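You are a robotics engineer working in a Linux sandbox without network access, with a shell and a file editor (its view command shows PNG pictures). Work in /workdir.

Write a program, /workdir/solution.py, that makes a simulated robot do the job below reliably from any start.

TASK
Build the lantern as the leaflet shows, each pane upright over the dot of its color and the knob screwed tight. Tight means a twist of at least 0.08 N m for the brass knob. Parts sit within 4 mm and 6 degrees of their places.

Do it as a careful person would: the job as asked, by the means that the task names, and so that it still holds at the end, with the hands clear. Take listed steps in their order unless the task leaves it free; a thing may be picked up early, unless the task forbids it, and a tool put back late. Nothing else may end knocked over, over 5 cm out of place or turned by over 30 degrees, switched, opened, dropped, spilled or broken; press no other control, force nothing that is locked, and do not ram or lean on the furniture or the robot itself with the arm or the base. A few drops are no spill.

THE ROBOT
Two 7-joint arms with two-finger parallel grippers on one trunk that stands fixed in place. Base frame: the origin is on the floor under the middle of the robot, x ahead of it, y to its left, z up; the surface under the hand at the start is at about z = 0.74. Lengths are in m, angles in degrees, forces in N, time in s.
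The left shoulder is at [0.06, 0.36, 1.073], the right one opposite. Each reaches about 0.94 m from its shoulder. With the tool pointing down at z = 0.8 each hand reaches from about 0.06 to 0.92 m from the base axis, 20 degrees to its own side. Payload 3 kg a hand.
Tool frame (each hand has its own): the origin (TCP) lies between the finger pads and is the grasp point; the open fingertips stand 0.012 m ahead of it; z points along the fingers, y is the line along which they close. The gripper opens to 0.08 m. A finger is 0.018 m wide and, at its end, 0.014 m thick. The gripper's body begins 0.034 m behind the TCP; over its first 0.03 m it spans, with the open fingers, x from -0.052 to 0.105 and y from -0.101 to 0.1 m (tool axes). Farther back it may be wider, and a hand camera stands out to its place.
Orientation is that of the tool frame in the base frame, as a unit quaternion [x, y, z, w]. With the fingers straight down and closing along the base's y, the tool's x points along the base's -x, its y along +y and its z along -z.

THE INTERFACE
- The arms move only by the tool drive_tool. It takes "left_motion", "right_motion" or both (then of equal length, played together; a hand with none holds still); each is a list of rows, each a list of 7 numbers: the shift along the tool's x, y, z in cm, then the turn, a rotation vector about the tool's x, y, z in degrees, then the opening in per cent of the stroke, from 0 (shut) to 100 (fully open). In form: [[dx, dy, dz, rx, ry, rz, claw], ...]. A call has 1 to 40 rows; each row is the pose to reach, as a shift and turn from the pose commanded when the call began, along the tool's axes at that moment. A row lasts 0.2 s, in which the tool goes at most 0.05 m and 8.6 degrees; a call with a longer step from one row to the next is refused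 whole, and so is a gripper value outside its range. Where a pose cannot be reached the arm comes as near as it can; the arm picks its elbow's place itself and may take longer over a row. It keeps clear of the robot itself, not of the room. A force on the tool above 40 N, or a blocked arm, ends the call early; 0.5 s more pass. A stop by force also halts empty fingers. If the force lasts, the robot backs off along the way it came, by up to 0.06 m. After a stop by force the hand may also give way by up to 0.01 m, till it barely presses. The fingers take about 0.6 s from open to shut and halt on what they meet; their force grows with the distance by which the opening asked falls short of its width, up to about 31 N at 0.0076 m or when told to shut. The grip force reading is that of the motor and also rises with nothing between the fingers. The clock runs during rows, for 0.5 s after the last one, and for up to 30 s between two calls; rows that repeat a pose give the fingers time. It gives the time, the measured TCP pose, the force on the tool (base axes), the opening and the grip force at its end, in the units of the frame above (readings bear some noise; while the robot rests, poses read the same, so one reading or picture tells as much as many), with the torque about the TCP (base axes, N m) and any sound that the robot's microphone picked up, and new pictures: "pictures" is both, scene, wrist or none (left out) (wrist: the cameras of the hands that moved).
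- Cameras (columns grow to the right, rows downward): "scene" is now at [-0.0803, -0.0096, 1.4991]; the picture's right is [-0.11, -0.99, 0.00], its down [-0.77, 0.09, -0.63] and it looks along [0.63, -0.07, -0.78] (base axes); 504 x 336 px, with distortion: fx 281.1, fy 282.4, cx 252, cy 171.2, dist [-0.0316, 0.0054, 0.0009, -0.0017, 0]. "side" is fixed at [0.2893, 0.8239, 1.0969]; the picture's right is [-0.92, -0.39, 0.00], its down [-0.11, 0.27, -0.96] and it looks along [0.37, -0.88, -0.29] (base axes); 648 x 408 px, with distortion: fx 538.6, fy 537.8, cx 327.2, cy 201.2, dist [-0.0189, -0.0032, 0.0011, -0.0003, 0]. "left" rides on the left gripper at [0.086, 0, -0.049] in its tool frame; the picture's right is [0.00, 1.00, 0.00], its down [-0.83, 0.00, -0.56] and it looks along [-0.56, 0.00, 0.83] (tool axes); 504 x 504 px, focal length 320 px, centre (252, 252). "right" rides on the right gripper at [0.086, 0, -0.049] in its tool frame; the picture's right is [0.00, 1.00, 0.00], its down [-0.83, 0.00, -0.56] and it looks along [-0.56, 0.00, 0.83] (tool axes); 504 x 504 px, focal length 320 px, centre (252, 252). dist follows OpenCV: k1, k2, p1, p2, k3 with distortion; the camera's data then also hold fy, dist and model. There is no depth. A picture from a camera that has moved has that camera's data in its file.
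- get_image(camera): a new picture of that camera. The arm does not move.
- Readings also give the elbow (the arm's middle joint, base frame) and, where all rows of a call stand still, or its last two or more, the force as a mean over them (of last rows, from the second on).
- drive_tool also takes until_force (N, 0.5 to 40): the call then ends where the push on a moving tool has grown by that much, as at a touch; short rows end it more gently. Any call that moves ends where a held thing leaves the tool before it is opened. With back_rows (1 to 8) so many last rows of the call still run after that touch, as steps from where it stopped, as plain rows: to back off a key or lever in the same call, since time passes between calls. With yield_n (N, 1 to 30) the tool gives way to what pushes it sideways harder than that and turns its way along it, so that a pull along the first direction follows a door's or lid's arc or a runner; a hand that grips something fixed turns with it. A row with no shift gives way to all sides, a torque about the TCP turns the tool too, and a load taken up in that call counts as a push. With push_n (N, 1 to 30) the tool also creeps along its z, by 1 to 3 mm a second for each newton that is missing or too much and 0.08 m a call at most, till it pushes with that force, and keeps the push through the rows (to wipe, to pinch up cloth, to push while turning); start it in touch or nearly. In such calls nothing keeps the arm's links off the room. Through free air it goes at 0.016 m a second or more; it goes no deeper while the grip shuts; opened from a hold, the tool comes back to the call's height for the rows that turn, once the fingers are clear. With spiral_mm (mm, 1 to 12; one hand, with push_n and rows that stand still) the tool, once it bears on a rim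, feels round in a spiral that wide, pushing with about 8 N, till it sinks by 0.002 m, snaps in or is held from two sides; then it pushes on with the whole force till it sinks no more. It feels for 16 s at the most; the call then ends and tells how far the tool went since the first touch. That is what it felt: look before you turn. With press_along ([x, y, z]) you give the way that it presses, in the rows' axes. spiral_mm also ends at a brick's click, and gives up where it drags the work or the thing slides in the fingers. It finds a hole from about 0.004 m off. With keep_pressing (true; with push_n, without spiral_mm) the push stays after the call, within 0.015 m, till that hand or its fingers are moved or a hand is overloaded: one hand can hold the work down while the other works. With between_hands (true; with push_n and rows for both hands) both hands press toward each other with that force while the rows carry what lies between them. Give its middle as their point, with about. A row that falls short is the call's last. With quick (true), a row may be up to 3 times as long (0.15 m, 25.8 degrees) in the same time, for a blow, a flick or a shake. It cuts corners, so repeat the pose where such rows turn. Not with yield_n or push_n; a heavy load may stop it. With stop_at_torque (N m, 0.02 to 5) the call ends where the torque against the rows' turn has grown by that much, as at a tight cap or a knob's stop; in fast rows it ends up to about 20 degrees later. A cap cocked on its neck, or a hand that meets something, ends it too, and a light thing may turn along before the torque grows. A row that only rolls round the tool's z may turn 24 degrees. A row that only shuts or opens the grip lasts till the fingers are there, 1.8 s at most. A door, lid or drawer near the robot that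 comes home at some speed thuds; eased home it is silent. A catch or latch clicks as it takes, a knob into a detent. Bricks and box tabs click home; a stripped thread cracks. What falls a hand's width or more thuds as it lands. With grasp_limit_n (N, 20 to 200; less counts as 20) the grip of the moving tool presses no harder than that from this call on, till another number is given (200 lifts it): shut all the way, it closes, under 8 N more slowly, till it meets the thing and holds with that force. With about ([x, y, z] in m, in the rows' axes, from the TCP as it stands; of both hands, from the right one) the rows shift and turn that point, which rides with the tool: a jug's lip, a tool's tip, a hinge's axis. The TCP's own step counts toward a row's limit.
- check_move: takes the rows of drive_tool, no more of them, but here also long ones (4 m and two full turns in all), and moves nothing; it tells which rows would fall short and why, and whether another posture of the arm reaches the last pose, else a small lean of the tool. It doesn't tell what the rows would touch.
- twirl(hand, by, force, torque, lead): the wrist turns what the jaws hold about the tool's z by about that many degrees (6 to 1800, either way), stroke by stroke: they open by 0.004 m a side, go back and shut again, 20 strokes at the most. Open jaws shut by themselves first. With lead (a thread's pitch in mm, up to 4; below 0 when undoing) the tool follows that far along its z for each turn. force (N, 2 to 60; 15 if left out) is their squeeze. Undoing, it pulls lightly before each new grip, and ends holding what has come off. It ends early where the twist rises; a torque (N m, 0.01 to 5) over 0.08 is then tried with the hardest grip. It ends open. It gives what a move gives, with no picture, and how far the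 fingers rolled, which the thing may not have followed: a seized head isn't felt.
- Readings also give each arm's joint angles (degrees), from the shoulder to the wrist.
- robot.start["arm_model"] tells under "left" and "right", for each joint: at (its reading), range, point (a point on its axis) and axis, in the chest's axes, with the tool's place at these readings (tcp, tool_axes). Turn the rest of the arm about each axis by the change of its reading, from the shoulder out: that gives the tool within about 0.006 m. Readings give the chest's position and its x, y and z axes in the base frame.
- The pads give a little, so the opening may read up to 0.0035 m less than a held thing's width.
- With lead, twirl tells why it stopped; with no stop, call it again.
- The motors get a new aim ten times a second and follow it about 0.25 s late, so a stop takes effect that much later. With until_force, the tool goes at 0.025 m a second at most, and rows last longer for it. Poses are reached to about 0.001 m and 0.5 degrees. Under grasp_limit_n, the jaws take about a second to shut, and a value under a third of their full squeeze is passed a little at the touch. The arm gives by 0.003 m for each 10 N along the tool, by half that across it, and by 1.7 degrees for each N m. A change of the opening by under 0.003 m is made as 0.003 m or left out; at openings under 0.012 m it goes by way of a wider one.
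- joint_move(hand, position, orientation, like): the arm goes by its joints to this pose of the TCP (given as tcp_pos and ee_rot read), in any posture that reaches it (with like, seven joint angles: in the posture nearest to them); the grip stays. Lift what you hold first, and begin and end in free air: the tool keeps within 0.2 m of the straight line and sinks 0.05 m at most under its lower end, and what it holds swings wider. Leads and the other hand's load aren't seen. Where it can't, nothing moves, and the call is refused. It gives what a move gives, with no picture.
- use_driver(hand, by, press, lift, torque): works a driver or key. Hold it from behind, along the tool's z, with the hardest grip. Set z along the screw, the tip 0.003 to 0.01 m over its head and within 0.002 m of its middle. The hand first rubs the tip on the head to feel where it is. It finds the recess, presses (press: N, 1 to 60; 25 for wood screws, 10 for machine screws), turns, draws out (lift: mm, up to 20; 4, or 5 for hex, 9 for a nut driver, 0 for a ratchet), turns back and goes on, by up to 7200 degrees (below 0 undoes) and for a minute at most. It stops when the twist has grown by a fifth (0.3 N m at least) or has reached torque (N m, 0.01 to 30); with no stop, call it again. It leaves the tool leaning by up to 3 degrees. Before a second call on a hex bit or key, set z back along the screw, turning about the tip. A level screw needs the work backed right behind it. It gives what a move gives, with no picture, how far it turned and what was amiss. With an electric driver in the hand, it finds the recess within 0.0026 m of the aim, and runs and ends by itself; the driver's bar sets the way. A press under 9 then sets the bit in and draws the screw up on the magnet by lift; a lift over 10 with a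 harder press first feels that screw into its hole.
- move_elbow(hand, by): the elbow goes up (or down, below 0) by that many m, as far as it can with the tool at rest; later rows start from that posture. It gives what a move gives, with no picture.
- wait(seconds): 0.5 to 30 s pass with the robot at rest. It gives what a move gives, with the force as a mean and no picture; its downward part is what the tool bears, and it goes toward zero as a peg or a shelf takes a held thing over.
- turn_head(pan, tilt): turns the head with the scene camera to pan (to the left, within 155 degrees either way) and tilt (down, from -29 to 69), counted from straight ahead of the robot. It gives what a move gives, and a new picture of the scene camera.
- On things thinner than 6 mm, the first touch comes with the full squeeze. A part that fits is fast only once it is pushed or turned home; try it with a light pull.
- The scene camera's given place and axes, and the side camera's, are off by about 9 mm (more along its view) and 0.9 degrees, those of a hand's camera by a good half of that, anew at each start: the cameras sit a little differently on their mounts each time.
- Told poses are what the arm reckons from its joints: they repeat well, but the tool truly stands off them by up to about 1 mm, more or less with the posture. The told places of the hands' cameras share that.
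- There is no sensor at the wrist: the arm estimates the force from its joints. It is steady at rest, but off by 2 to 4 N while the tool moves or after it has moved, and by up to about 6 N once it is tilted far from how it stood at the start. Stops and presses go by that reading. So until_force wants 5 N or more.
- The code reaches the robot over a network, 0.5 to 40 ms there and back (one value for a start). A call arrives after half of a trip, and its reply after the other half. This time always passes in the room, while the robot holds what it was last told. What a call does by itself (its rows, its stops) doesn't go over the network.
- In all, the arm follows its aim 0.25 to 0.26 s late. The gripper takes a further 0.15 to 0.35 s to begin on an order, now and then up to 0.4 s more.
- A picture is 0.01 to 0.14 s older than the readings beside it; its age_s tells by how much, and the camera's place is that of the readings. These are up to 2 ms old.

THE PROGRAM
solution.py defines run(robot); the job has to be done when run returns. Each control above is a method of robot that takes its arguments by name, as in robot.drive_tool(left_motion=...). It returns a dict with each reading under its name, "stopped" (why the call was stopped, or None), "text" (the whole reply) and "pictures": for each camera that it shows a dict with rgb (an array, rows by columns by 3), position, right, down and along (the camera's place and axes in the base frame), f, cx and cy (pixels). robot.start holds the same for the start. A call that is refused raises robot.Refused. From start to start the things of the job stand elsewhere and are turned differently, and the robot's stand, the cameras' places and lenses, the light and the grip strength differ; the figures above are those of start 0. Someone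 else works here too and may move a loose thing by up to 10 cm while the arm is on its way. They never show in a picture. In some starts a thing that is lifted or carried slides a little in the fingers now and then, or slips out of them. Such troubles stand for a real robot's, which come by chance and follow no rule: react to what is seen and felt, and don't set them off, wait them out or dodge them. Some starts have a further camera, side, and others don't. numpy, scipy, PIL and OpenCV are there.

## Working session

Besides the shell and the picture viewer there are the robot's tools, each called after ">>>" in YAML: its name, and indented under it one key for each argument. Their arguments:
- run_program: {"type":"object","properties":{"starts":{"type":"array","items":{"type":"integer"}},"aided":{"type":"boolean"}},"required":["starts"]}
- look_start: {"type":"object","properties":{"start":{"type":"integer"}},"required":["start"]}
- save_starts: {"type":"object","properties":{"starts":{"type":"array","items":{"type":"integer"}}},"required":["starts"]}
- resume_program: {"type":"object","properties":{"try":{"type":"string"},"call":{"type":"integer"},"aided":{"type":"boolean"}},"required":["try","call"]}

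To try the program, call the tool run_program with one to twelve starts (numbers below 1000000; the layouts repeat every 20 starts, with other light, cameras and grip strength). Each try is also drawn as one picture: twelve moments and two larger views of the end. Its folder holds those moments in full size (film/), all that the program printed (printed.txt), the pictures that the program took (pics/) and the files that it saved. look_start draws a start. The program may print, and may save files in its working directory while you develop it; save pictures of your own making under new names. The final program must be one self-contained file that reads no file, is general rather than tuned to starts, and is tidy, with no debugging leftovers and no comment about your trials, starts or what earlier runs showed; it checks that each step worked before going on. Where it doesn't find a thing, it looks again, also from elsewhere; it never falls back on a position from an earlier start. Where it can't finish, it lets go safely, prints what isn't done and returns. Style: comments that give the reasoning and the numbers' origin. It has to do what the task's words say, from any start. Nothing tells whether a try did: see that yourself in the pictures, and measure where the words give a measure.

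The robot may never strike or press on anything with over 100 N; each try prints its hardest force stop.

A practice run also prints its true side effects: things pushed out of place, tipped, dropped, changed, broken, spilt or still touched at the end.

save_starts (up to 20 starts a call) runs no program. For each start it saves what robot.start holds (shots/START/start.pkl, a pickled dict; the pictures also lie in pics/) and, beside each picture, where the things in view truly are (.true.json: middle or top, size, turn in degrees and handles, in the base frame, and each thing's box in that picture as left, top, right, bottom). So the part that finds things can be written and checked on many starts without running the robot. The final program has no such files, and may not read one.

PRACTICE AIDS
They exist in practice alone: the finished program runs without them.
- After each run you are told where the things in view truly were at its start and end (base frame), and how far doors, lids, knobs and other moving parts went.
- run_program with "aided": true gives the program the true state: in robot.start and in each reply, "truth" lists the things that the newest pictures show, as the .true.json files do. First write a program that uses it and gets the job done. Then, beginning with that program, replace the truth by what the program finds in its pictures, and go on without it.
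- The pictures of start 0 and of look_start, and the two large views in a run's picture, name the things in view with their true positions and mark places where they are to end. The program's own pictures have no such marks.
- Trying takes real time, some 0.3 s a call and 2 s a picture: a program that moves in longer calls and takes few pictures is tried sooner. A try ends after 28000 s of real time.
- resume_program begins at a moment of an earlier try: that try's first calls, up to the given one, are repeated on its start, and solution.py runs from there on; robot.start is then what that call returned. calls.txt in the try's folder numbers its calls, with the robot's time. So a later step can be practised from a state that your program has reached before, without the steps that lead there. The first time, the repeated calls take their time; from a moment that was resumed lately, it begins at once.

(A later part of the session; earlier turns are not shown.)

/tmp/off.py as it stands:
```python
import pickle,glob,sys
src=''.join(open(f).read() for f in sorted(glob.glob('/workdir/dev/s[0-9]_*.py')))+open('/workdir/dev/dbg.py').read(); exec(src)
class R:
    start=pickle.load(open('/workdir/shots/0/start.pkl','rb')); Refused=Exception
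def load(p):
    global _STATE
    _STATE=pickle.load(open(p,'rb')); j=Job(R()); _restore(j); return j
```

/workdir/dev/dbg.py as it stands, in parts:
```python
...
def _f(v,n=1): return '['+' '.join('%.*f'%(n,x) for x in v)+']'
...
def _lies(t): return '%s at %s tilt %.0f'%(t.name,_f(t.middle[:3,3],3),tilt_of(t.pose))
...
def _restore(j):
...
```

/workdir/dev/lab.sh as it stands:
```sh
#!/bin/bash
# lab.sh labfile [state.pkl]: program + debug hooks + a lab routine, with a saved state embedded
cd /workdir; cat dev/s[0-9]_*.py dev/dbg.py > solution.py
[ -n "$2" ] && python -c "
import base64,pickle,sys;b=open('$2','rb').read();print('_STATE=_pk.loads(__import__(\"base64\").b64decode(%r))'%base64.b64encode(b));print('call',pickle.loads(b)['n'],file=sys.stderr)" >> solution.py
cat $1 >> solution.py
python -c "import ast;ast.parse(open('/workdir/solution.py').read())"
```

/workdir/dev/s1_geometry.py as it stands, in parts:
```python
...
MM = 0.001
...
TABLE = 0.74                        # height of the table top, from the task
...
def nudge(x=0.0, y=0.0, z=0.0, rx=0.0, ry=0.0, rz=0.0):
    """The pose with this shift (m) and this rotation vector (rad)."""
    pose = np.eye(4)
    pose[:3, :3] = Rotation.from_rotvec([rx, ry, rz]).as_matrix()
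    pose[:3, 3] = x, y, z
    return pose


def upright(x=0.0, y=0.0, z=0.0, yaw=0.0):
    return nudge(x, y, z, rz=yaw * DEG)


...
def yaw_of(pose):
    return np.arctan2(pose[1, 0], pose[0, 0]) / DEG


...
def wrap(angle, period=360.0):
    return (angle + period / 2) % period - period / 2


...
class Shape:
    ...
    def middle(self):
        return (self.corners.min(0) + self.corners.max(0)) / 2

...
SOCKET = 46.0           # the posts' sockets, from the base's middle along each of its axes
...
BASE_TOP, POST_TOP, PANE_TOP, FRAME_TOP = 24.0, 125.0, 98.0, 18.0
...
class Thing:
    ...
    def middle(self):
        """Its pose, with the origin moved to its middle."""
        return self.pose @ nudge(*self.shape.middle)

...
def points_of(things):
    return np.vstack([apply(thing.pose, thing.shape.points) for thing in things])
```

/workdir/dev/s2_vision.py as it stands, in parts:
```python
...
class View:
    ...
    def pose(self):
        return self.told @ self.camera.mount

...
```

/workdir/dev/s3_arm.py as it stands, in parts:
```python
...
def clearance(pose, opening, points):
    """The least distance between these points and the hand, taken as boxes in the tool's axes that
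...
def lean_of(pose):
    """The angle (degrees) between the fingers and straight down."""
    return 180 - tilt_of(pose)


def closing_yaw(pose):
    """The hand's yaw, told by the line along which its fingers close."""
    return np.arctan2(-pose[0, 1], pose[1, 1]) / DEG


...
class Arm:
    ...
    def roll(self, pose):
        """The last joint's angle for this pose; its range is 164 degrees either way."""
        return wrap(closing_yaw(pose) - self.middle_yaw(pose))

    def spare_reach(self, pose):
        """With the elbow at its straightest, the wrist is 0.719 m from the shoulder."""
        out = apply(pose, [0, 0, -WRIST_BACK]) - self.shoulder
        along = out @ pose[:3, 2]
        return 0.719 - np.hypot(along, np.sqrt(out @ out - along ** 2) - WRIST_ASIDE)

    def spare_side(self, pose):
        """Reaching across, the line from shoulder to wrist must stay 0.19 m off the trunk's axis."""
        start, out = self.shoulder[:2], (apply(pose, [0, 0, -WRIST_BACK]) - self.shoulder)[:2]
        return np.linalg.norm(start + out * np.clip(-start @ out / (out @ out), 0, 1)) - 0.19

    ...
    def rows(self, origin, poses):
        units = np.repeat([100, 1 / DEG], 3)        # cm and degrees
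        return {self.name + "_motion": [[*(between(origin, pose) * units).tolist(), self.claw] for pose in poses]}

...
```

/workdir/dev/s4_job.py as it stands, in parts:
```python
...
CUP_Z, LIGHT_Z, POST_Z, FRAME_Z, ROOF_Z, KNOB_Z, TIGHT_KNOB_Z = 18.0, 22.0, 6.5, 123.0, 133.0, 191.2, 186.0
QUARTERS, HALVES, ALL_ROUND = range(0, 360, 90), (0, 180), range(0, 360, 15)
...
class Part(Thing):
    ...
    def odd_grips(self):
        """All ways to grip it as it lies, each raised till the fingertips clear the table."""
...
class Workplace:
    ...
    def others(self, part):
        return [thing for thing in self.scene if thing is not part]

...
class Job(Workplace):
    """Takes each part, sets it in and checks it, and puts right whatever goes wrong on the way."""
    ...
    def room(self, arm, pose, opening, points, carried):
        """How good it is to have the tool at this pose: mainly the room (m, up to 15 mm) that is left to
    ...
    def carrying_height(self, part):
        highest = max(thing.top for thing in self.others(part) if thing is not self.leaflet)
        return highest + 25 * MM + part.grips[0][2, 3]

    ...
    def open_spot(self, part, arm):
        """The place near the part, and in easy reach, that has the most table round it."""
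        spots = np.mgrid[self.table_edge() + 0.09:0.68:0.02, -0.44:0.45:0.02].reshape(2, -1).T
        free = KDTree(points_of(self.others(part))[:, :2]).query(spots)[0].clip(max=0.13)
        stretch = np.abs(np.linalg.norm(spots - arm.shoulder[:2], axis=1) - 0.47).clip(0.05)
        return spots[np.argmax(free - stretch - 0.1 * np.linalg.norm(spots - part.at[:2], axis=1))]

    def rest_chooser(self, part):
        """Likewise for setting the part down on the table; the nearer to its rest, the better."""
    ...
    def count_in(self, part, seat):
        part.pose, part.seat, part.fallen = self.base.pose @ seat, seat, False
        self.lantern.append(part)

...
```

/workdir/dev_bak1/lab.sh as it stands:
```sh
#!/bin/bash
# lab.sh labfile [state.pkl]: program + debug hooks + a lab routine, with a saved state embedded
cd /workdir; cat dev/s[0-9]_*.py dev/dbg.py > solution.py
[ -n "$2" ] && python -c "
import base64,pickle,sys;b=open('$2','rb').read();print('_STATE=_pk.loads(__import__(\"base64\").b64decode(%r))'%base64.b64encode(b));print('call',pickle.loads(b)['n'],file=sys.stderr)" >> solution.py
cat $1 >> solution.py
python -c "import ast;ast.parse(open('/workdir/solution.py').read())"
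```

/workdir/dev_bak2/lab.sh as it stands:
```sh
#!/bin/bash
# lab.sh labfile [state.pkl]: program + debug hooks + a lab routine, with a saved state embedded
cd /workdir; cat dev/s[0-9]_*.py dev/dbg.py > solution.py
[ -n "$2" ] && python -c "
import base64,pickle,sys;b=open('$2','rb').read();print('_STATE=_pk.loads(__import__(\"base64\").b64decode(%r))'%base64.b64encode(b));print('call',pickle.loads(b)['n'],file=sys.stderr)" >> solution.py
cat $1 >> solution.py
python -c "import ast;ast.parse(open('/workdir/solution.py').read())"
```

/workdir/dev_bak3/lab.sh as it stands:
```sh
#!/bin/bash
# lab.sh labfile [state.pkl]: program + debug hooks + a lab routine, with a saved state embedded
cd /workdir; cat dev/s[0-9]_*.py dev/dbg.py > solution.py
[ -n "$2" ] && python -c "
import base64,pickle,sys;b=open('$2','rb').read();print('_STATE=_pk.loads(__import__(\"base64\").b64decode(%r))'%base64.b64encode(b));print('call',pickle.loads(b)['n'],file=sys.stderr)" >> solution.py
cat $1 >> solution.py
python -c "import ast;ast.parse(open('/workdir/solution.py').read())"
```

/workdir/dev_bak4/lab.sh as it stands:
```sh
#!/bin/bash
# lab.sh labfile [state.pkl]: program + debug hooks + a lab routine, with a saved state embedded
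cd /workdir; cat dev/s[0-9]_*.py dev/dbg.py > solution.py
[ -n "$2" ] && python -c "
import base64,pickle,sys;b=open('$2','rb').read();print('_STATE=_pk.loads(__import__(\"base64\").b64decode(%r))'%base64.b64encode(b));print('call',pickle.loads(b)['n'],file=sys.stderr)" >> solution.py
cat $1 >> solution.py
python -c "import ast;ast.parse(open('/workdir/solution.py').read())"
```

>>> run_program:
  starts: [111,119]

```text
start 111: the program ran to its end; ended at 988 s after 627 calls; force stops 0; side effects: none; picture: runs/060_start111/film.png
truly, at the start (base frame, m): lantern base middle [0.54, -0.12, 0.752], turned 140.0 degrees; brass cup middle [0.547, 0.023, 0.75], turned -74.0 degrees; battery tea light middle [0.711, -0.161, 0.763], turned 159.0 degrees; grooved post middle [0.699, 0.197, 0.807], turned -87.0 degrees; grooved post middle [0.701, 0.147, 0.807], turned -177.0 degrees; grooved post middle [0.703, 0.098, 0.807], turned -87.0 degrees; grooved post middle [0.706, 0.048, 0.807], turned -177.0 degrees; red heart pane middle [0.679, -0.366, 0.794], turned -96.0 degrees; yellow star pane middle [0.6, -0.357, 0.794], turned -96.0 degrees; green fir pane middle [0.719, -0.371, 0.794], turned -96.0 degrees; blue flower pane middle [0.64, -0.362, 0.794], turned -96.0 degrees; top frame middle [0.493, 0.214, 0.749], turned 154.0 degrees; copper roof middle [0.482, -0.463, 0.771], turned -110.0 degrees; brass knob middle [0.397, -0.076, 0.755], turned 177.0 degrees; post block middle [0.702, 0.122, 0.75], turned -87.0 degrees; pane block middle [0.66, -0.364, 0.749], turned -96.0 degrees
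truly, at the end (base frame, m): lantern base middle [0.541, -0.12, 0.752], turned 140.0 degrees; brass cup middle [0.541, -0.12, 0.768], turned -84.0 degrees; battery tea light middle [0.542, -0.12, 0.785], turned 164.0 degrees; grooved post middle [0.476, -0.126, 0.809], turned -40.0 degrees; grooved post middle [0.606, -0.115, 0.809], turned 140.0 degrees; grooved post middle [0.535, -0.056, 0.809], turned -130.0 degrees; grooved post middle [0.547, -0.185, 0.809], turned 50.0 degrees; red heart pane middle [0.571, -0.085, 0.813], turned -40.0 degrees; yellow star pane middle [0.506, -0.09, 0.813], turned -130.0 degrees; green fir pane middle [0.512, -0.155, 0.813], turned -40.0 degrees; blue flower pane middle [0.577, -0.15, 0.813], turned -130.0 degrees; top frame middle [0.541, -0.12, 0.872], turned 140.0 degrees; copper roof middle [0.541, -0.12, 0.904], turned -130.0 degrees; brass knob middle [0.541, -0.12, 0.941], turned 122.0 degrees; pane block middle [0.659, -0.364, 0.749], turned -96.0 degrees
The lantern is built, and its knob is tight.
#78 LOWER blue pane short 107.9; #81 LOWER blue pane short 108.0; #84 set blue tilt 0; #85 regrip [-0.5 -0.9 91.5]; #100 DROP top frame 1.8s [0.473 0.171 0.912] w 0.0 told; #107 FOUND top frame at [0.495 0.214 0.749] tilt 1; #128 LOWER knob short 4.9

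start 119: the program ran to its end; ended at 2829 s after 1759 calls; force stops 0; side effects: none; picture: runs/060_start119/film.png
truly, at the start (base frame, m): lantern base middle [0.576, 0.085, 0.752], turned -55.0 degrees; brass cup middle [0.461, 0.289, 0.75], turned 104.0 degrees; battery tea light middle [0.673, -0.322, 0.763], turned -6.0 degrees; grooved post middle [0.739, 0.416, 0.807], turned -100.0 degrees; grooved post middle [0.731, 0.367, 0.807], turned 170.0 degrees; grooved post middle [0.722, 0.318, 0.807], turned -100.0 degrees; grooved post middle [0.713, 0.268, 0.807], turned 170.0 degrees; red heart pane middle [0.7, -0.195, 0.794], turned -101.0 degrees; yellow star pane middle [0.621, -0.18, 0.794], turned -101.0 degrees; green fir pane middle [0.739, -0.203, 0.794], turned -101.0 degrees; blue flower pane middle [0.66, -0.188, 0.794], turned -101.0 degrees; top frame middle [0.484, 0.474, 0.749], turned -26.0 degrees; copper roof middle [0.473, -0.257, 0.771], turned 140.0 degrees; brass knob middle [0.572, -0.083, 0.755], turned -130.0 degrees; pane block middle [0.68, -0.192, 0.749], turned -101.0 degrees; post block middle [0.726, 0.342, 0.75], turned -100.0 degrees
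truly, at the end (base frame, m): lantern base middle [0.576, 0.087, 0.752], turned -58.0 degrees; brass cup middle [0.576, 0.087, 0.768], turned 89.0 degrees; battery tea light middle [0.576, 0.088, 0.785], turned 7.0 degrees; grooved post middle [0.561, 0.024, 0.809], turned 32.0 degrees; grooved post middle [0.639, 0.073, 0.809], turned 122.0 degrees; grooved post middle [0.505, 0.198, 0.749], turned 30.0 degrees; grooved post middle [0.713, 0.268, 0.807], turned 170.0 degrees; red heart pane middle [0.7, -0.195, 0.794], turned -101.0 degrees; yellow star pane middle [0.621, -0.18, 0.794], turned -101.0 degrees; green fir pane middle [0.739, -0.203, 0.794], turned -101.0 degrees; blue flower pane middle [0.66, -0.188, 0.794], turned -101.0 degrees; top frame middle [0.484, 0.474, 0.749], turned -26.0 degrees; copper roof middle [0.473, -0.257, 0.771], turned 140.0 degrees; brass knob middle [0.572, -0.083, 0.755], turned -130.0 degrees
Stopped: the post could not be set in.
Not set in: post, post, yellow pane, blue pane, red pane, green pane, top frame, roof, knob.
#40 DROP post 3.9s [0.583 0.175 1.009] w 0.0 told; #49 FOUND post at [0.674 0.149 0.749] tilt 90; d; d; #59 unwind True [-17.9, 27.0, 32.5, 111.5, -1.6, 53.4, 59.9]; #62 slide post 1.00 [-0.3 1.0] -3.1; #62 set post tilt 30; #68 set post tilt 15; #74 set post tilt 15; #80 set post tilt 15; #86 set post tilt 165; #92 set post tilt 165; #97 DROP post 7.2s [0.463 0.274 0.985] w 0.0 told; #104 FOUND post at [0.486 0.233 0.749] tilt 90; #107 set post tilt 15; #113 set post tilt 15; #118 DROP post 1.4s [0.523 0.181 0.842] w 0.0 told; #125 FOUND post at [0.510 0.202 0.749] tilt 90; #128 set post tilt 165; #134 set post tilt 165; #140 set post tilt 165; #146 set post tilt 164; #152 set post tilt 165; #158 set post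 tilt 165; #164 slide post 1.00 [0.5 -0.3] -2.9; #164 set post tilt 165; #170 set post tilt 165; #176 set post tilt 165; #182 set post tilt 165; #188 set post tilt 165; #193 DROP post 1.3s [0.502 0.202 0.833] w 0.0 told; #200 FOUND post at [0.491 0.223 0.750] tilt 90; #203 set post tilt 165; #209 set post tilt 15; #215 set post tilt 15; #221 set post tilt 15; #227 set post tilt 15; #233 set post tilt 165; #239 set post tilt 165; #244 DROP post 1.7s [0.501 0.203 0.909] w 0.0 told; #251 FOUND post at [0.496 0.216 0.749] tilt 90; #254 set post tilt 165; #260 set post tilt 165; #266 set post tilt 165; #272 set post tilt 165; #278 set post tilt 15
```

```bash
cd /workdir; grep -v "    fit\|   track\|turn_post" runs/060_start119/log.txt | sed -n '/DROP post 3.9/,/#92 /p' | cut -c1-190 | head -70; ls runs/060_start119/*.pkl runs/060_start111/*.pkl
```

```text
 291.5 #40 EVENT DROP post 3.9s [0.583 0.175 1.009] w 0.0 told
 291.5 #40 SOUND ['heard: thud']
 301.2 #42 edge 0.3602
 318.1 #46   locate_fallen 0.79 post at [0.674 0.150 0.749] tilt 90
 352.1 #49   locate_fallen 0.85 post at [0.674 0.149 0.749] tilt 90
 352.1 #49 EVENT FOUND post at [0.674 0.149 0.749] tilt 90
 352.1 #49 state f49 call 241
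 361.2 #49   fingers 0.0 0.0 18.1
 380.4 #51   left feel stopped in row 13 (left hand): touch err [0.4 0.3 -14.2][-0.00 0.00 0.00] F [1.6, 0.1, -0.1] w 0.0 
 387.4 #51   left feel  err [-0.2 0.7 -2.1][-0.14 0.08 0.00] F [1.2, -2.6, 4.0] w 0.0 
 410.9 #54   locate_fallen 0.85 post at [0.661 0.181 0.749] tilt 90
 410.9 #54  review post at [0.661 0.181 0.749] tilt 90
 410.9 #54 DRAGGED post at [0.661 0.181 0.749] tilt 90 121
 419.3 #54   fingers 0.0 0.0 18.1
 430.3 #56   left feel stopped in row 12 (left hand): touch err [0.9 -0.3 -14.6][0.00 0.00 0.00] F [-0.5, -0.6, -0.5] w 0.0 
 437.3 #56   left feel  err [-0.2 -1.1 -2.0][0.00 0.00 0.11] F [2.0, -2.7, 3.4] w 0.0 
 468.8 #59   locate_fallen 0.80 post at [0.640 0.204 0.749] tilt 90
 468.8 #59  review post at [0.640 0.204 0.749] tilt 90
 468.8 #59 DRAGGED post at [0.640 0.204 0.749] tilt 90 -59
 479.2 #59 EVENT unwind True [-17.9, 27.0, 32.5, 111.5, -1.6, 53.4, 59.9]
 479.2 #59 TAKE post left roll 4 lean 1/90 grip [0.1 -6.3 113.0] [0.608 0.257 0.749]
 492.5 #61   left feel  err [-0.2 -0.2 -0.0][0.00 -0.00 -0.00] F [0.5, 0.0, 1.4] w 0.034 
 494.0 #61   fingers 0 0.0176 22.9
 494.0 #61  took True [0.0 0.0 0.2][0.12 -0.10 -0.14]
 504.5 #62    hold 1.00 [-0.3 -0.5 1.0][0.90 -3.11 0.19] w 0.0176
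 504.5 #62 EVENT slide post 1.00 [-0.3 1.0] -3.1
 508.8 #62   left feel stopped in row 13 (left hand): touch err [-18.3 0.3 -11.5][0.00 -0.00 -0.00] F [0.5, -0.4, 0.5] w 0.0176 post z 3.4
 508.8 #62 EVENT set post tilt 30
 537.8 #65   locate_fallen 0.83 post at [0.503 0.203 0.749] tilt 90
 537.8 #65  review post at [0.503 0.203 0.749] tilt 90
 546.5 #65   CANNOT REACH right [('[0.490 0.225 0.757]', '30'), ('[0.443 -0.064 0.828]', '60')]
 546.5 #65 TAKE post left roll 6 lean 15/75 grip [0.0 -7.4 88.0] [0.472 0.257 0.749]
 559.8 #67   left feel  err [0.4 -0.5 0.0][0.00 -0.00 -0.00] F [0.3, 0.0, -0.4] w 0.0336 
 561.5 #67   fingers 0 0.0176 23.2
 561.5 #67  took True [-0.4 0.7 0.3][0.05 0.19 0.05]
 571.4 #68    hold 1.00 [0.0 -0.0 0.6][0.02 -0.05 0.06] w 0.0176
 575.6 #68   left feel stopped in row 12 (left hand): touch err [-18.9 -0.6 -10.1][0.05 0.09 -0.03] F [-0.2, 0.5, -0.9] w 0.0176 post z 1.3
 575.6 #68 EVENT set post tilt 15
 604.1 #71   locate_fallen 0.80 post at [0.506 0.201 0.749] tilt 90
 604.1 #71  review post at [0.506 0.201 0.749] tilt 90
 604.1 #71 TAKE post left roll 6 lean 15/75 grip [0.0 -7.6 88.0] [0.475 0.255 0.749]
 623.9 #73   left feel  err [-0.3 -0.2 0.2][-0.12 -0.03 -0.05] F [0.3, -0.8, 0.8] w 0.0336 
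 625.4 #73   fingers 0 0.0176 23.0
 625.4 #73  took True [0.5 -0.7 -0.4][-0.23 -0.07 -0.03]
 636.0 #74    hold 1.00 [0.0 0.3 0.4][-0.02 0.13 0.02] w 0.0176
 640.2 #74   left feel stopped in row 12 (left hand): touch err [-18.7 -0.1 -10.3][-0.11 0.10 -0.00] F [0.8, 0.3, -0.6] w 0.0176 post z 1.4
 640.2 #74 EVENT set post tilt 15
 670.7 #77   locate_fallen 0.80 post at [0.505 0.201 0.749] tilt 90
 670.7 #77  review post at [0.505 0.201 0.749] tilt 90
 670.7 #77 TAKE post left roll 7 lean 15/75 grip [0.0 -7.8 88.1] [0.473 0.255 0.748]
 691.4 #79   left feel  err [-0.2 0.8 -0.2][-0.00 0.00 -0.00] F [0.0, -1.2, 0.1] w 0.0336 
 692.9 #79   fingers 0 0.0176 22.9
 692.9 #79  took True [1.2 -0.3 -0.4][-0.15 -0.20 0.06]
 702.6 #80    hold 1.00 [-0.0 0.5 -0.0][-0.39 0.20 -0.02] w 0.0176
 706.8 #80   left feel stopped in row 12 (left hand): touch err [-19.1 0.1 -10.8][-0.14 -0.04 0.08] F [-1.2, -0.2, 0.4] w 0.0176 post z 1.3
 706.8 #80 EVENT set post tilt 15
 736.2 #83   locate_fallen 0.86 post at [0.520 0.207 0.749] tilt 90
 736.2 #83  review post at [0.520 0.207 0.749] tilt 90
 736.2 #83 TAKE post left roll 3 lean 15/105 grip [-0.1 7.7 37.0] [0.548 0.152 0.749]
 756.3 #85   left feel  err [-0.3 0.4 -0.6][-0.00 0.00 0.00] F [-0.4, -2.9, -0.4] w 0.0336 
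 757.8 #85   fingers 0 0.0176 23.1
 757.8 #85  took True [0.6 -0.8 0.8][0.07 -0.19 0.10]
 767.9 #86    hold 1.00 [0.3 0.5 -0.3][0.49 -0.19 -0.11] w 0.0176
 772.1 #86   left feel stopped in row 12 (left hand): touch err [-19.4 -0.3 -10.8][-0.03 0.05 -0.05] F [-1.0, -0.4, -0.1] w 0.0176 post z 122.4
 772.1 #86 EVENT set post tilt 165
 800.4 #89   locate_fallen 0.86 post at [0.490 0.226 0.749] tilt 90
 800.4 #89  review post at [0.490 0.226 0.749] tilt 90
 800.4 #89 TAKE post left roll 4 lean 15/105 grip [7.7 0.1 37.0] [0.522 0.172 0.749]
 821.5 #91   left feel  err [0.1 -0.8 0.1][0.00 0.00 -0.00] F [-0.1, -0.8, 1.0] w 0.0336 
 823.0 #91   fingers 0 0.0176 22.8
runs/060_start111/rec.pkl
runs/060_start111/state_f107.pkl
runs/060_start119/rec.pkl
runs/060_start119/state_f104.pkl
runs/060_start119/state_f125.pkl
runs/060_start119/state_f200.pkl
runs/060_start119/state_f251.pkl
runs/060_start119/state_f49.pkl
```

```bash
cd /workdir; cat > /tmp/t1.py <<'EOF'
exec(open('/tmp/off.py').read())
for tag in ('f104','f125'):
    j=load(f'runs/060_start119/state_{tag}.pkl'); p=[p for p in j.posts if p.fallen][0]
    print(tag,_lies(p),_f(p.pose[:3,2],2),'spots',[j.open_spot(p,a) for a in j.arms])
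    pts,car=points_of(j.others(p)),j.carrying_height(p); ch=j.rest_chooser(p); rows=[]
    for a in j.arms:
        for g in p.odd_grips():
            P=p.pose@g
            if lean_of(P)>10 and abs(g[2,3]-0.0625)>0.02:
                t=j.room(a,P,p.opening,pts,car); u,pl=ch(a,g) if t>-np.inf else (np.nan,None)
                rows.append((a.name,round(lean_of(P)),round(lean_of(g)),round(g[2,3]*1000),'take %.1f put %.1f'%(t*1000,u*1000),'clear %.1f reach %.0f side %.0f roll %.0f'%(clearance(P,p.opening,pts)*1000,a.spare_reach(P)*1000,a.spare_side(P)*1000,a.roll(P))))
    for r in rows:
        if r[1]<50 and ('-inf put' not in r[4] or r[1]==30 and r[0]=='left'): print(*r)
EOF
python /tmp/t1.py 2>&1 | head -90
```

```text
f104 post at [0.486 0.233 0.749] tilt 90 [0.52 -0.85 0.00] spots [array([0.47016188, 0.26      ]), array([ 0.45016188, -0.06      ])]
left 30 120 12 take -inf put nan clear 24.5 reach 416 side 175 roll 178
left 30 60 12 take 9.5 put -10.3 clear 26.3 reach 301 side 168 roll -2
left 15 75 12 take 13.3 put -19.3 clear 59.3 reach 345 side 172 roll -2
left 15 105 12 take 13.2 put -7.8 clear 34.5 reach 404 side 175 roll -2
left 30 120 37 take -inf put nan clear 30.8 reach 403 side 175 roll -179
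left 30 60 37 take -2.0 put -10.3 clear 3.5 reach 282 side 166 roll 1
left 15 75 37 take 13.3 put -19.3 clear 72.8 reach 326 side 170 roll 1
left 15 105 37 take 13.2 put -7.8 clear 50.6 reach 389 side 175 roll 1
left 30 120 88 take -inf put nan clear 63.6 reach 372 side 175 roll -175
left 30 60 88 take -inf put nan clear -32.7 reach 241 side 161 roll 5
left 15 75 88 take 13.2 put -7.2 clear 38.8 reach 287 side 165 roll 5
left 15 105 88 take 13.2 put -8.1 clear 63.4 reach 356 side 174 roll 5
left 30 120 113 take -inf put nan clear 38.8 reach 356 side 175 roll -173
left 30 60 113 take -inf put nan clear -34.6 reach 220 side 158 roll 7
left 15 75 113 take 13.2 put -7.2 clear 19.9 reach 267 side 163 roll 7
left 15 105 113 take 13.2 put -11.5 clear 40.4 reach 339 side 172 roll 7
right 15 105 12 take 9.9 put -7.3 clear 34.5 reach 21 side 35 roll 19
right 15 75 12 take 12.4 put -11.3 clear 36.4 reach 65 side 70 roll 19
right 30 120 37 take -6.5 put 1.3 clear 30.8 reach 5 side 27 roll 20
right 15 105 37 take 11.5 put -7.4 clear 50.6 reach 33 side 43 roll 20
right 15 75 37 take 9.8 put -7.9 clear 12.3 reach 74 side 78 roll 20
right 30 120 88 take 7.8 put -10.4 clear 63.6 reach 30 side 44 roll 24
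right 15 105 88 take 12.0 put -19.4 clear 41.7 reach 56 side 60 roll 24
right 30 120 113 take 8.0 put -10.8 clear 38.8 reach 42 side 52 roll 26
right 15 105 113 take 12.1 put -19.8 clear 24.5 reach 66 side 68 roll 26
f125 post at [0.510 0.202 0.749] tilt 90 [-0.53 0.85 0.00] spots [array([0.47016188, 0.26      ]), array([ 0.45016188, -0.06      ])]
left 30 120 12 take -inf put nan clear -30.5 reach 183 side 155 roll 10
left 15 75 12 take 0.4 put -11.5 clear 2.3 reach 307 side 170 roll 10
left 30 60 12 take -inf put nan clear 3.3 reach 327 side 173 roll -170
left 30 120 37 take -inf put nan clear -32.1 reach 205 side 158 roll 8
left 15 105 37 take 13.2 put -7.2 clear 15.9 reach 253 side 162 roll 8
left 15 75 37 take 13.2 put -8.1 clear 27.2 reach 326 side 172 roll 8
left 30 60 37 take -inf put nan clear 25.7 reach 344 side 174 roll -172
left 30 120 88 take -inf put nan clear -28.3 reach 247 side 163 roll 4
left 15 105 88 take 13.2 put -19.5 clear 44.2 reach 293 side 167 roll 4
left 15 75 88 take 13.2 put -7.8 clear 73.2 reach 361 side 174 roll 4
left 30 60 88 take -inf put nan clear 61.3 reach 377 side 175 roll -176
left 30 120 113 take -inf put nan clear -9.5 reach 267 side 165 roll 2
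left 15 105 113 take 13.2 put -19.5 clear 61.7 reach 312 side 169 roll 2
left 15 75 113 take 13.2 put -7.8 clear 58.7 reach 377 side 175 roll 2
left 30 60 113 take -inf put nan clear 40.0 reach 392 side 175 roll -178
right 30 60 12 take -3.4 put -10.5 clear 3.3 reach 54 side 65 roll 29
right 15 75 12 take -0.4 put -19.5 clear 2.3 reach 75 side 81 roll 29
right 30 60 37 take 8.0 put -10.3 clear 25.7 reach 44 side 57 roll 27
right 15 75 37 take 10.2 put -19.3 clear 13.0 reach 67 side 73 roll 27
right 30 60 88 take 7.6 put 1.3 clear 61.3 reach 21 side 41 roll 24
right 15 75 88 take 11.8 put -7.7 clear 50.0 reach 47 side 57 roll 24
right 15 105 88 take -3.3 put -7.8 clear -1.0 reach 83 side 91 roll 24
right 30 60 113 take -2.6 put 1.7 clear 40.0 reach 9 side 33 roll 22
right 15 75 113 take 11.6 put -7.2 clear 56.6 reach 36 side 49 roll 22
right 15 105 113 take -3.1 put -11.2 clear -0.6 reach 75 side 83 roll 22
```

```bash
cd /workdir; grep -h -o -E "EVENT (DROP|INJECT|FOUND).*" /dev/null; for f in runs/*/log.txt; do grep -E "EVENT (DROP|INJECT|FOUND)" $f | sed -E 's/^ *[0-9.]+ #[0-9]+ EVENT //' | awk -v f=$(dirname $f | cut -d/ -f2) '/^(DROP|INJECT)/{d=$0} /^FOUND/{print f, d, "->", $0; d=""}'; done | sed -E 's/ w [0-9.]+ (un)?told//; s/FOUND ([a-z]+ )+at//' > /tmp/drops.txt; grep -c . /tmp/drops.txt; grep "DROP.*pane" /tmp/drops.txt | cut -c1-120; echo; grep "DROP" /tmp/drops.txt | grep -v pane | awk '{print $3, $NF}' | sort | uniq -c | tr '\n' ';'; tail -12 runs/059_start119/calls.txt | tr '\n' ';'; grep -n -A14 "^37[0-9] \|^380 " runs/059_start111/calls.txt | head -0
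```

```text
88
047_start15 DROP green pane 1.3s [0.636 -0.351 0.948] ->  [0.635 -0.351 0.801] tilt 10
047_start15 DROP green pane 1.3s [0.635 -0.344 0.930] ->  [0.635 -0.346 0.800] tilt 10
047_start18 DROP red pane 1.8s [0.684 -0.189 0.989] ->  [0.626 -0.193 0.760] tilt 90
047_start3 DROP blue pane 1.5s [0.608 -0.112 0.939] ->  [0.523 -0.093 0.753] tilt 103
055_start9 DROP green pane 1.4s [0.640 -0.119 0.932] ->  [0.640 -0.120 0.799] tilt 10
056_start17 DROP blue pane 1.5s [0.512 -0.156 0.955] ->  [0.529 -0.204 0.760] tilt 90
057_start14 DROP blue pane 2.5s [0.377 -0.117 0.938] ->  [0.380 -0.127 0.789] tilt 0
057_start16 DROP blue pane 2.2s [0.401 -0.100 0.914] ->  [0.350 -0.094 0.742] tilt 90

      1 cup 0;      1 cup 1;      7 post 0;      1 post 1;      6 post 90;      1 roof 0;      1 roof 126;      1 tea 179;      1 top 1;416 561.3 s drive_tool;417 562.8 s drive_tool;418 567.3 s drive_tool;419 568.6 s drive_tool;420 569.6 s drive_tool;421 570.6 s wait;422 570.6 s get_image;423 571.5 s drive_tool;424 574.3 s drive_tool;425 575.6 s drive_tool;426 576.5 s drive_tool;427 580.6 s drive_tool;
```

```bash
cd /workdir; grep -n get_image runs/059_start119/calls.txt | tail -16 | cut -d: -f2 | tr '\n' ';'; echo; sed -n '/^388 /,$p' runs/059_start119/calls.txt | awk '{printf "%s %s %s; ",$1,$2,substr($4,1,7)}'; echo; grep -n get_image runs/059_start111/calls.txt | tail -21 | cut -d: -f2 | tr '\n' ';'
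cat > dev/l5.py <<'EOF'
def _stage(j, base, panes_in, fallen, at):
    """state of a debug run -> posts and these panes are in; `fallen` lies near `at`"""
    j.base.pose=upright(base[0],base[1],TABLE,yaw_of(j.base.pose)+wrap(base[2]-yaw_of(j.base.pose),90))
    for g in j.groups: g[:]=[t for t in g if t not in (*j.posts,*j.panes,j.cup,j.light,j.frame)]
    j.groups[3][:]=[j.frame]; j.frame.fallen=False
    j.count_in(j.cup,upright(z=CUP_Z*MM)); j.count_in(j.light,upright(z=LIGHT_Z*MM))
    for p,yaw in zip(j.posts,QUARTERS): j.count_in(p,upright(z=POST_Z*MM,yaw=yaw)@nudge(-SOCKET*MM,-SOCKET*MM))
    for p,y in zip(j.panes,(-60,-20,20,60)):
        if p.colours[0] in panes_in: j.count_in(p,upright(z=BASE_TOP*MM,yaw=90*j.dots[p.colours[0]])@upright(SOCKET*MM,yaw=90))
        else: p.pose=j.pane_group[0].pose@upright(0,y*MM,5*MM); p.seat=None; p.fallen=False; j.pane_group.append(p)
    p=[p for p in j.panes if p.colours[0]==fallen][0]; p.pose=nudge(*np.array(at)-p.middle[:3,3])@p.pose
    j.active=j.right
    for a in j.arms: a.held=None; a.claw=a.width/.08*100
    return p
def _pane_seats(j,pane):
    side=upright(z=BASE_TOP*MM,yaw=90*j.dots[pane.colours[0]])@upright(SOCKET*MM,yaw=90)
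    return [side@upright(yaw=yaw) for yaw in HALVES]
EOF
cat dev/l5.py > /tmp/l6.py; cat >> /tmp/l6.py <<'EOF'
def _LAB(robot):
    j=Job(robot); _restore(j); a=j.right
    print(_f(a.pose[:3,3],3),'%.0f %.0f'%(lean_of(a.pose),closing_yaw(a.pose)),a.joints,'reach',a.spare_reach(a.pose),robot.start['right_elbow'])
    print([ (round(x['range'][0]),round(x['range'][1])) for x in pickled_model(robot)])
    try: print(robot.joint_move(hand='right',position=[0.42,-0.42,1.12],orientation=[0,1,0,0],like=[5.5,3.1,0.3,117.7,0,59.3,5.7])['text'][:300])
    except robot.Refused as e: print('refused',e)
def pickled_model(robot):
    m=robot.start.get('arm_model',{}).get('right',{})
    return m.get('joints',[]) if isinstance(m,dict) else []
EOF
dev/lab.sh /tmp/l6.py runs/060_start119/state_f49.pkl
```

```text
333 439.4 s get_image;342 455.8 s get_image;346 461.2 s get_image;349 463.5 s get_image;357 475.3 s get_image;360 478.2 s get_image;363 482.8 s get_image;366 485.9 s get_image;369 490.1 s get_image;372 493.0 s get_image;376 505.2 s get_image;382 513.7 s get_image;388 522.2 s get_image;408 545.6 s get_image;411 547.8 s get_image;422 570.6 s get_image;
388 522.2 get_ima; 389 529.4 check_m; 390 531.7 drive_t; 391 535.6 joint_m; 392 535.6 check_m; 393 535.6 check_m; 394 535.6 check_m; 395 535.6 check_m; 396 535.6 check_m; 397 535.7 check_m; 398 535.7 check_m; 399 535.7 check_m; 400 535.7 check_m; 401 535.8 check_m; 402 535.8 check_m; 403 538.0 drive_t; 404 542.4 drive_t; 405 543.3 drive_t; 406 544.6 drive_t; 407 545.6 wait; 408 545.6 get_ima; 409 546.8 drive_t; 410 547.8 wait; 411 547.8 get_ima; 412 548.7 drive_t; 413 553.0 drive_t; 414 557.5 drive_t; 415 560.0 drive_t; 416 561.3 drive_t; 417 562.8 drive_t; 418 567.3 drive_t; 419 568.6 drive_t; 420 569.6 drive_t; 421 570.6 wait; 422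 570.6 get_ima; 423 571.5 drive_t; 424 574.3 drive_t; 425 575.6 drive_t; 426 576.5 drive_t; 427 580.6 drive_t; 
357 488.6 s get_image;366 504.8 s get_image;371 510.5 s get_image;374 512.8 s get_image;382 525.2 s get_image;386 529.3 s get_image;390 534.4 s get_image;393 537.5 s get_image;397 550.0 s get_image;402 557.6 s get_image;406 564.2 s get_image;411 576.5 s get_image;414 578.6 s get_image;425 600.5 s get_image;429 607.1 s get_image;433 613.8 s get_image;438 625.8 s get_image;441 627.9 s get_image;451 648.4 s get_image;455 655.0 s get_image;459 661.7 s get_image;call 241
```

>>> resume_program:
  try: "059_start119"
  call: 424

```text
start 119: the program ran to its end; ended at 578 s after 1 calls; force stops 0; side effects: none; picture: runs/061_start119/film.png
truly, at the start (base frame, m): lantern base middle [0.576, 0.085, 0.752], turned -55.0 degrees; brass cup middle [0.461, 0.289, 0.75], turned 104.0 degrees; battery tea light middle [0.673, -0.322, 0.763], turned -6.0 degrees; grooved post middle [0.739, 0.416, 0.807], turned -100.0 degrees; grooved post middle [0.731, 0.367, 0.807], turned 170.0 degrees; grooved post middle [0.722, 0.318, 0.807], turned -100.0 degrees; grooved post middle [0.713, 0.268, 0.807], turned 170.0 degrees; red heart pane middle [0.7, -0.195, 0.794], turned -101.0 degrees; yellow star pane middle [0.621, -0.18, 0.794], turned -101.0 degrees; green fir pane middle [0.739, -0.203, 0.794], turned -101.0 degrees; blue flower pane middle [0.66, -0.188, 0.794], turned -101.0 degrees; top frame middle [0.484, 0.474, 0.749], turned -26.0 degrees; copper roof middle [0.473, -0.257, 0.771], turned 140.0 degrees; brass knob middle [0.572, -0.083, 0.755], turned -130.0 degrees; pane block middle [0.68, -0.192, 0.749], turned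 -101.0 degrees; post block middle [0.726, 0.342, 0.75], turned -100.0 degrees
truly, at the end (base frame, m): lantern base middle [0.577, 0.084, 0.752], turned -55.0 degrees; brass cup middle [0.577, 0.084, 0.768], turned 93.0 degrees; battery tea light middle [0.577, 0.085, 0.785], turned -1.0 degrees; grooved post middle [0.565, 0.02, 0.809], turned 34.0 degrees; grooved post middle [0.641, 0.072, 0.809], turned 125.0 degrees; grooved post middle [0.513, 0.095, 0.809], turned -55.0 degrees; grooved post middle [0.588, 0.148, 0.809], turned -146.0 degrees; red heart pane middle [0.54, 0.057, 0.813], turned -55.0 degrees; yellow star pane middle [0.603, 0.046, 0.813], turned -145.0 degrees; green fir pane middle [0.805, -0.228, 0.741], turned -102.0 degrees; blue flower pane middle [0.55, 0.122, 0.813], turned -145.0 degrees; top frame middle [0.484, 0.474, 0.749], turned -26.0 degrees; copper roof middle [0.473, -0.257, 0.771], turned 140.0 degrees; brass knob middle [0.572, -0.083, 0.755], turned -130.0 degrees
[0.809 -0.246 0.912] 15 -22 [6.9, 69.6, -1.0, 28.7, 8.1, 94.8, 28.1] reach -0.0008863570612527294 [0.3831, -0.322, 1.1061]
[]
t: 578.4
left_tcp_pos: [0.42, 0.4208, 1.1198]
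left_ee_rot: [0.002, 1.0, -0.002, -0.003]
left_contact_force: [0.2, -1.9, 0.8]
left_ft_torque: [0.29, 0.04, 0.01]
left_grip_width: 0.034
left_gripper_force: 0.1
left_joint angles: [-28.8, -36.0, 16.2, 144.1, 10.1, 71.4, -19.0]
left_elbow: [-0.0349, 0.281
```

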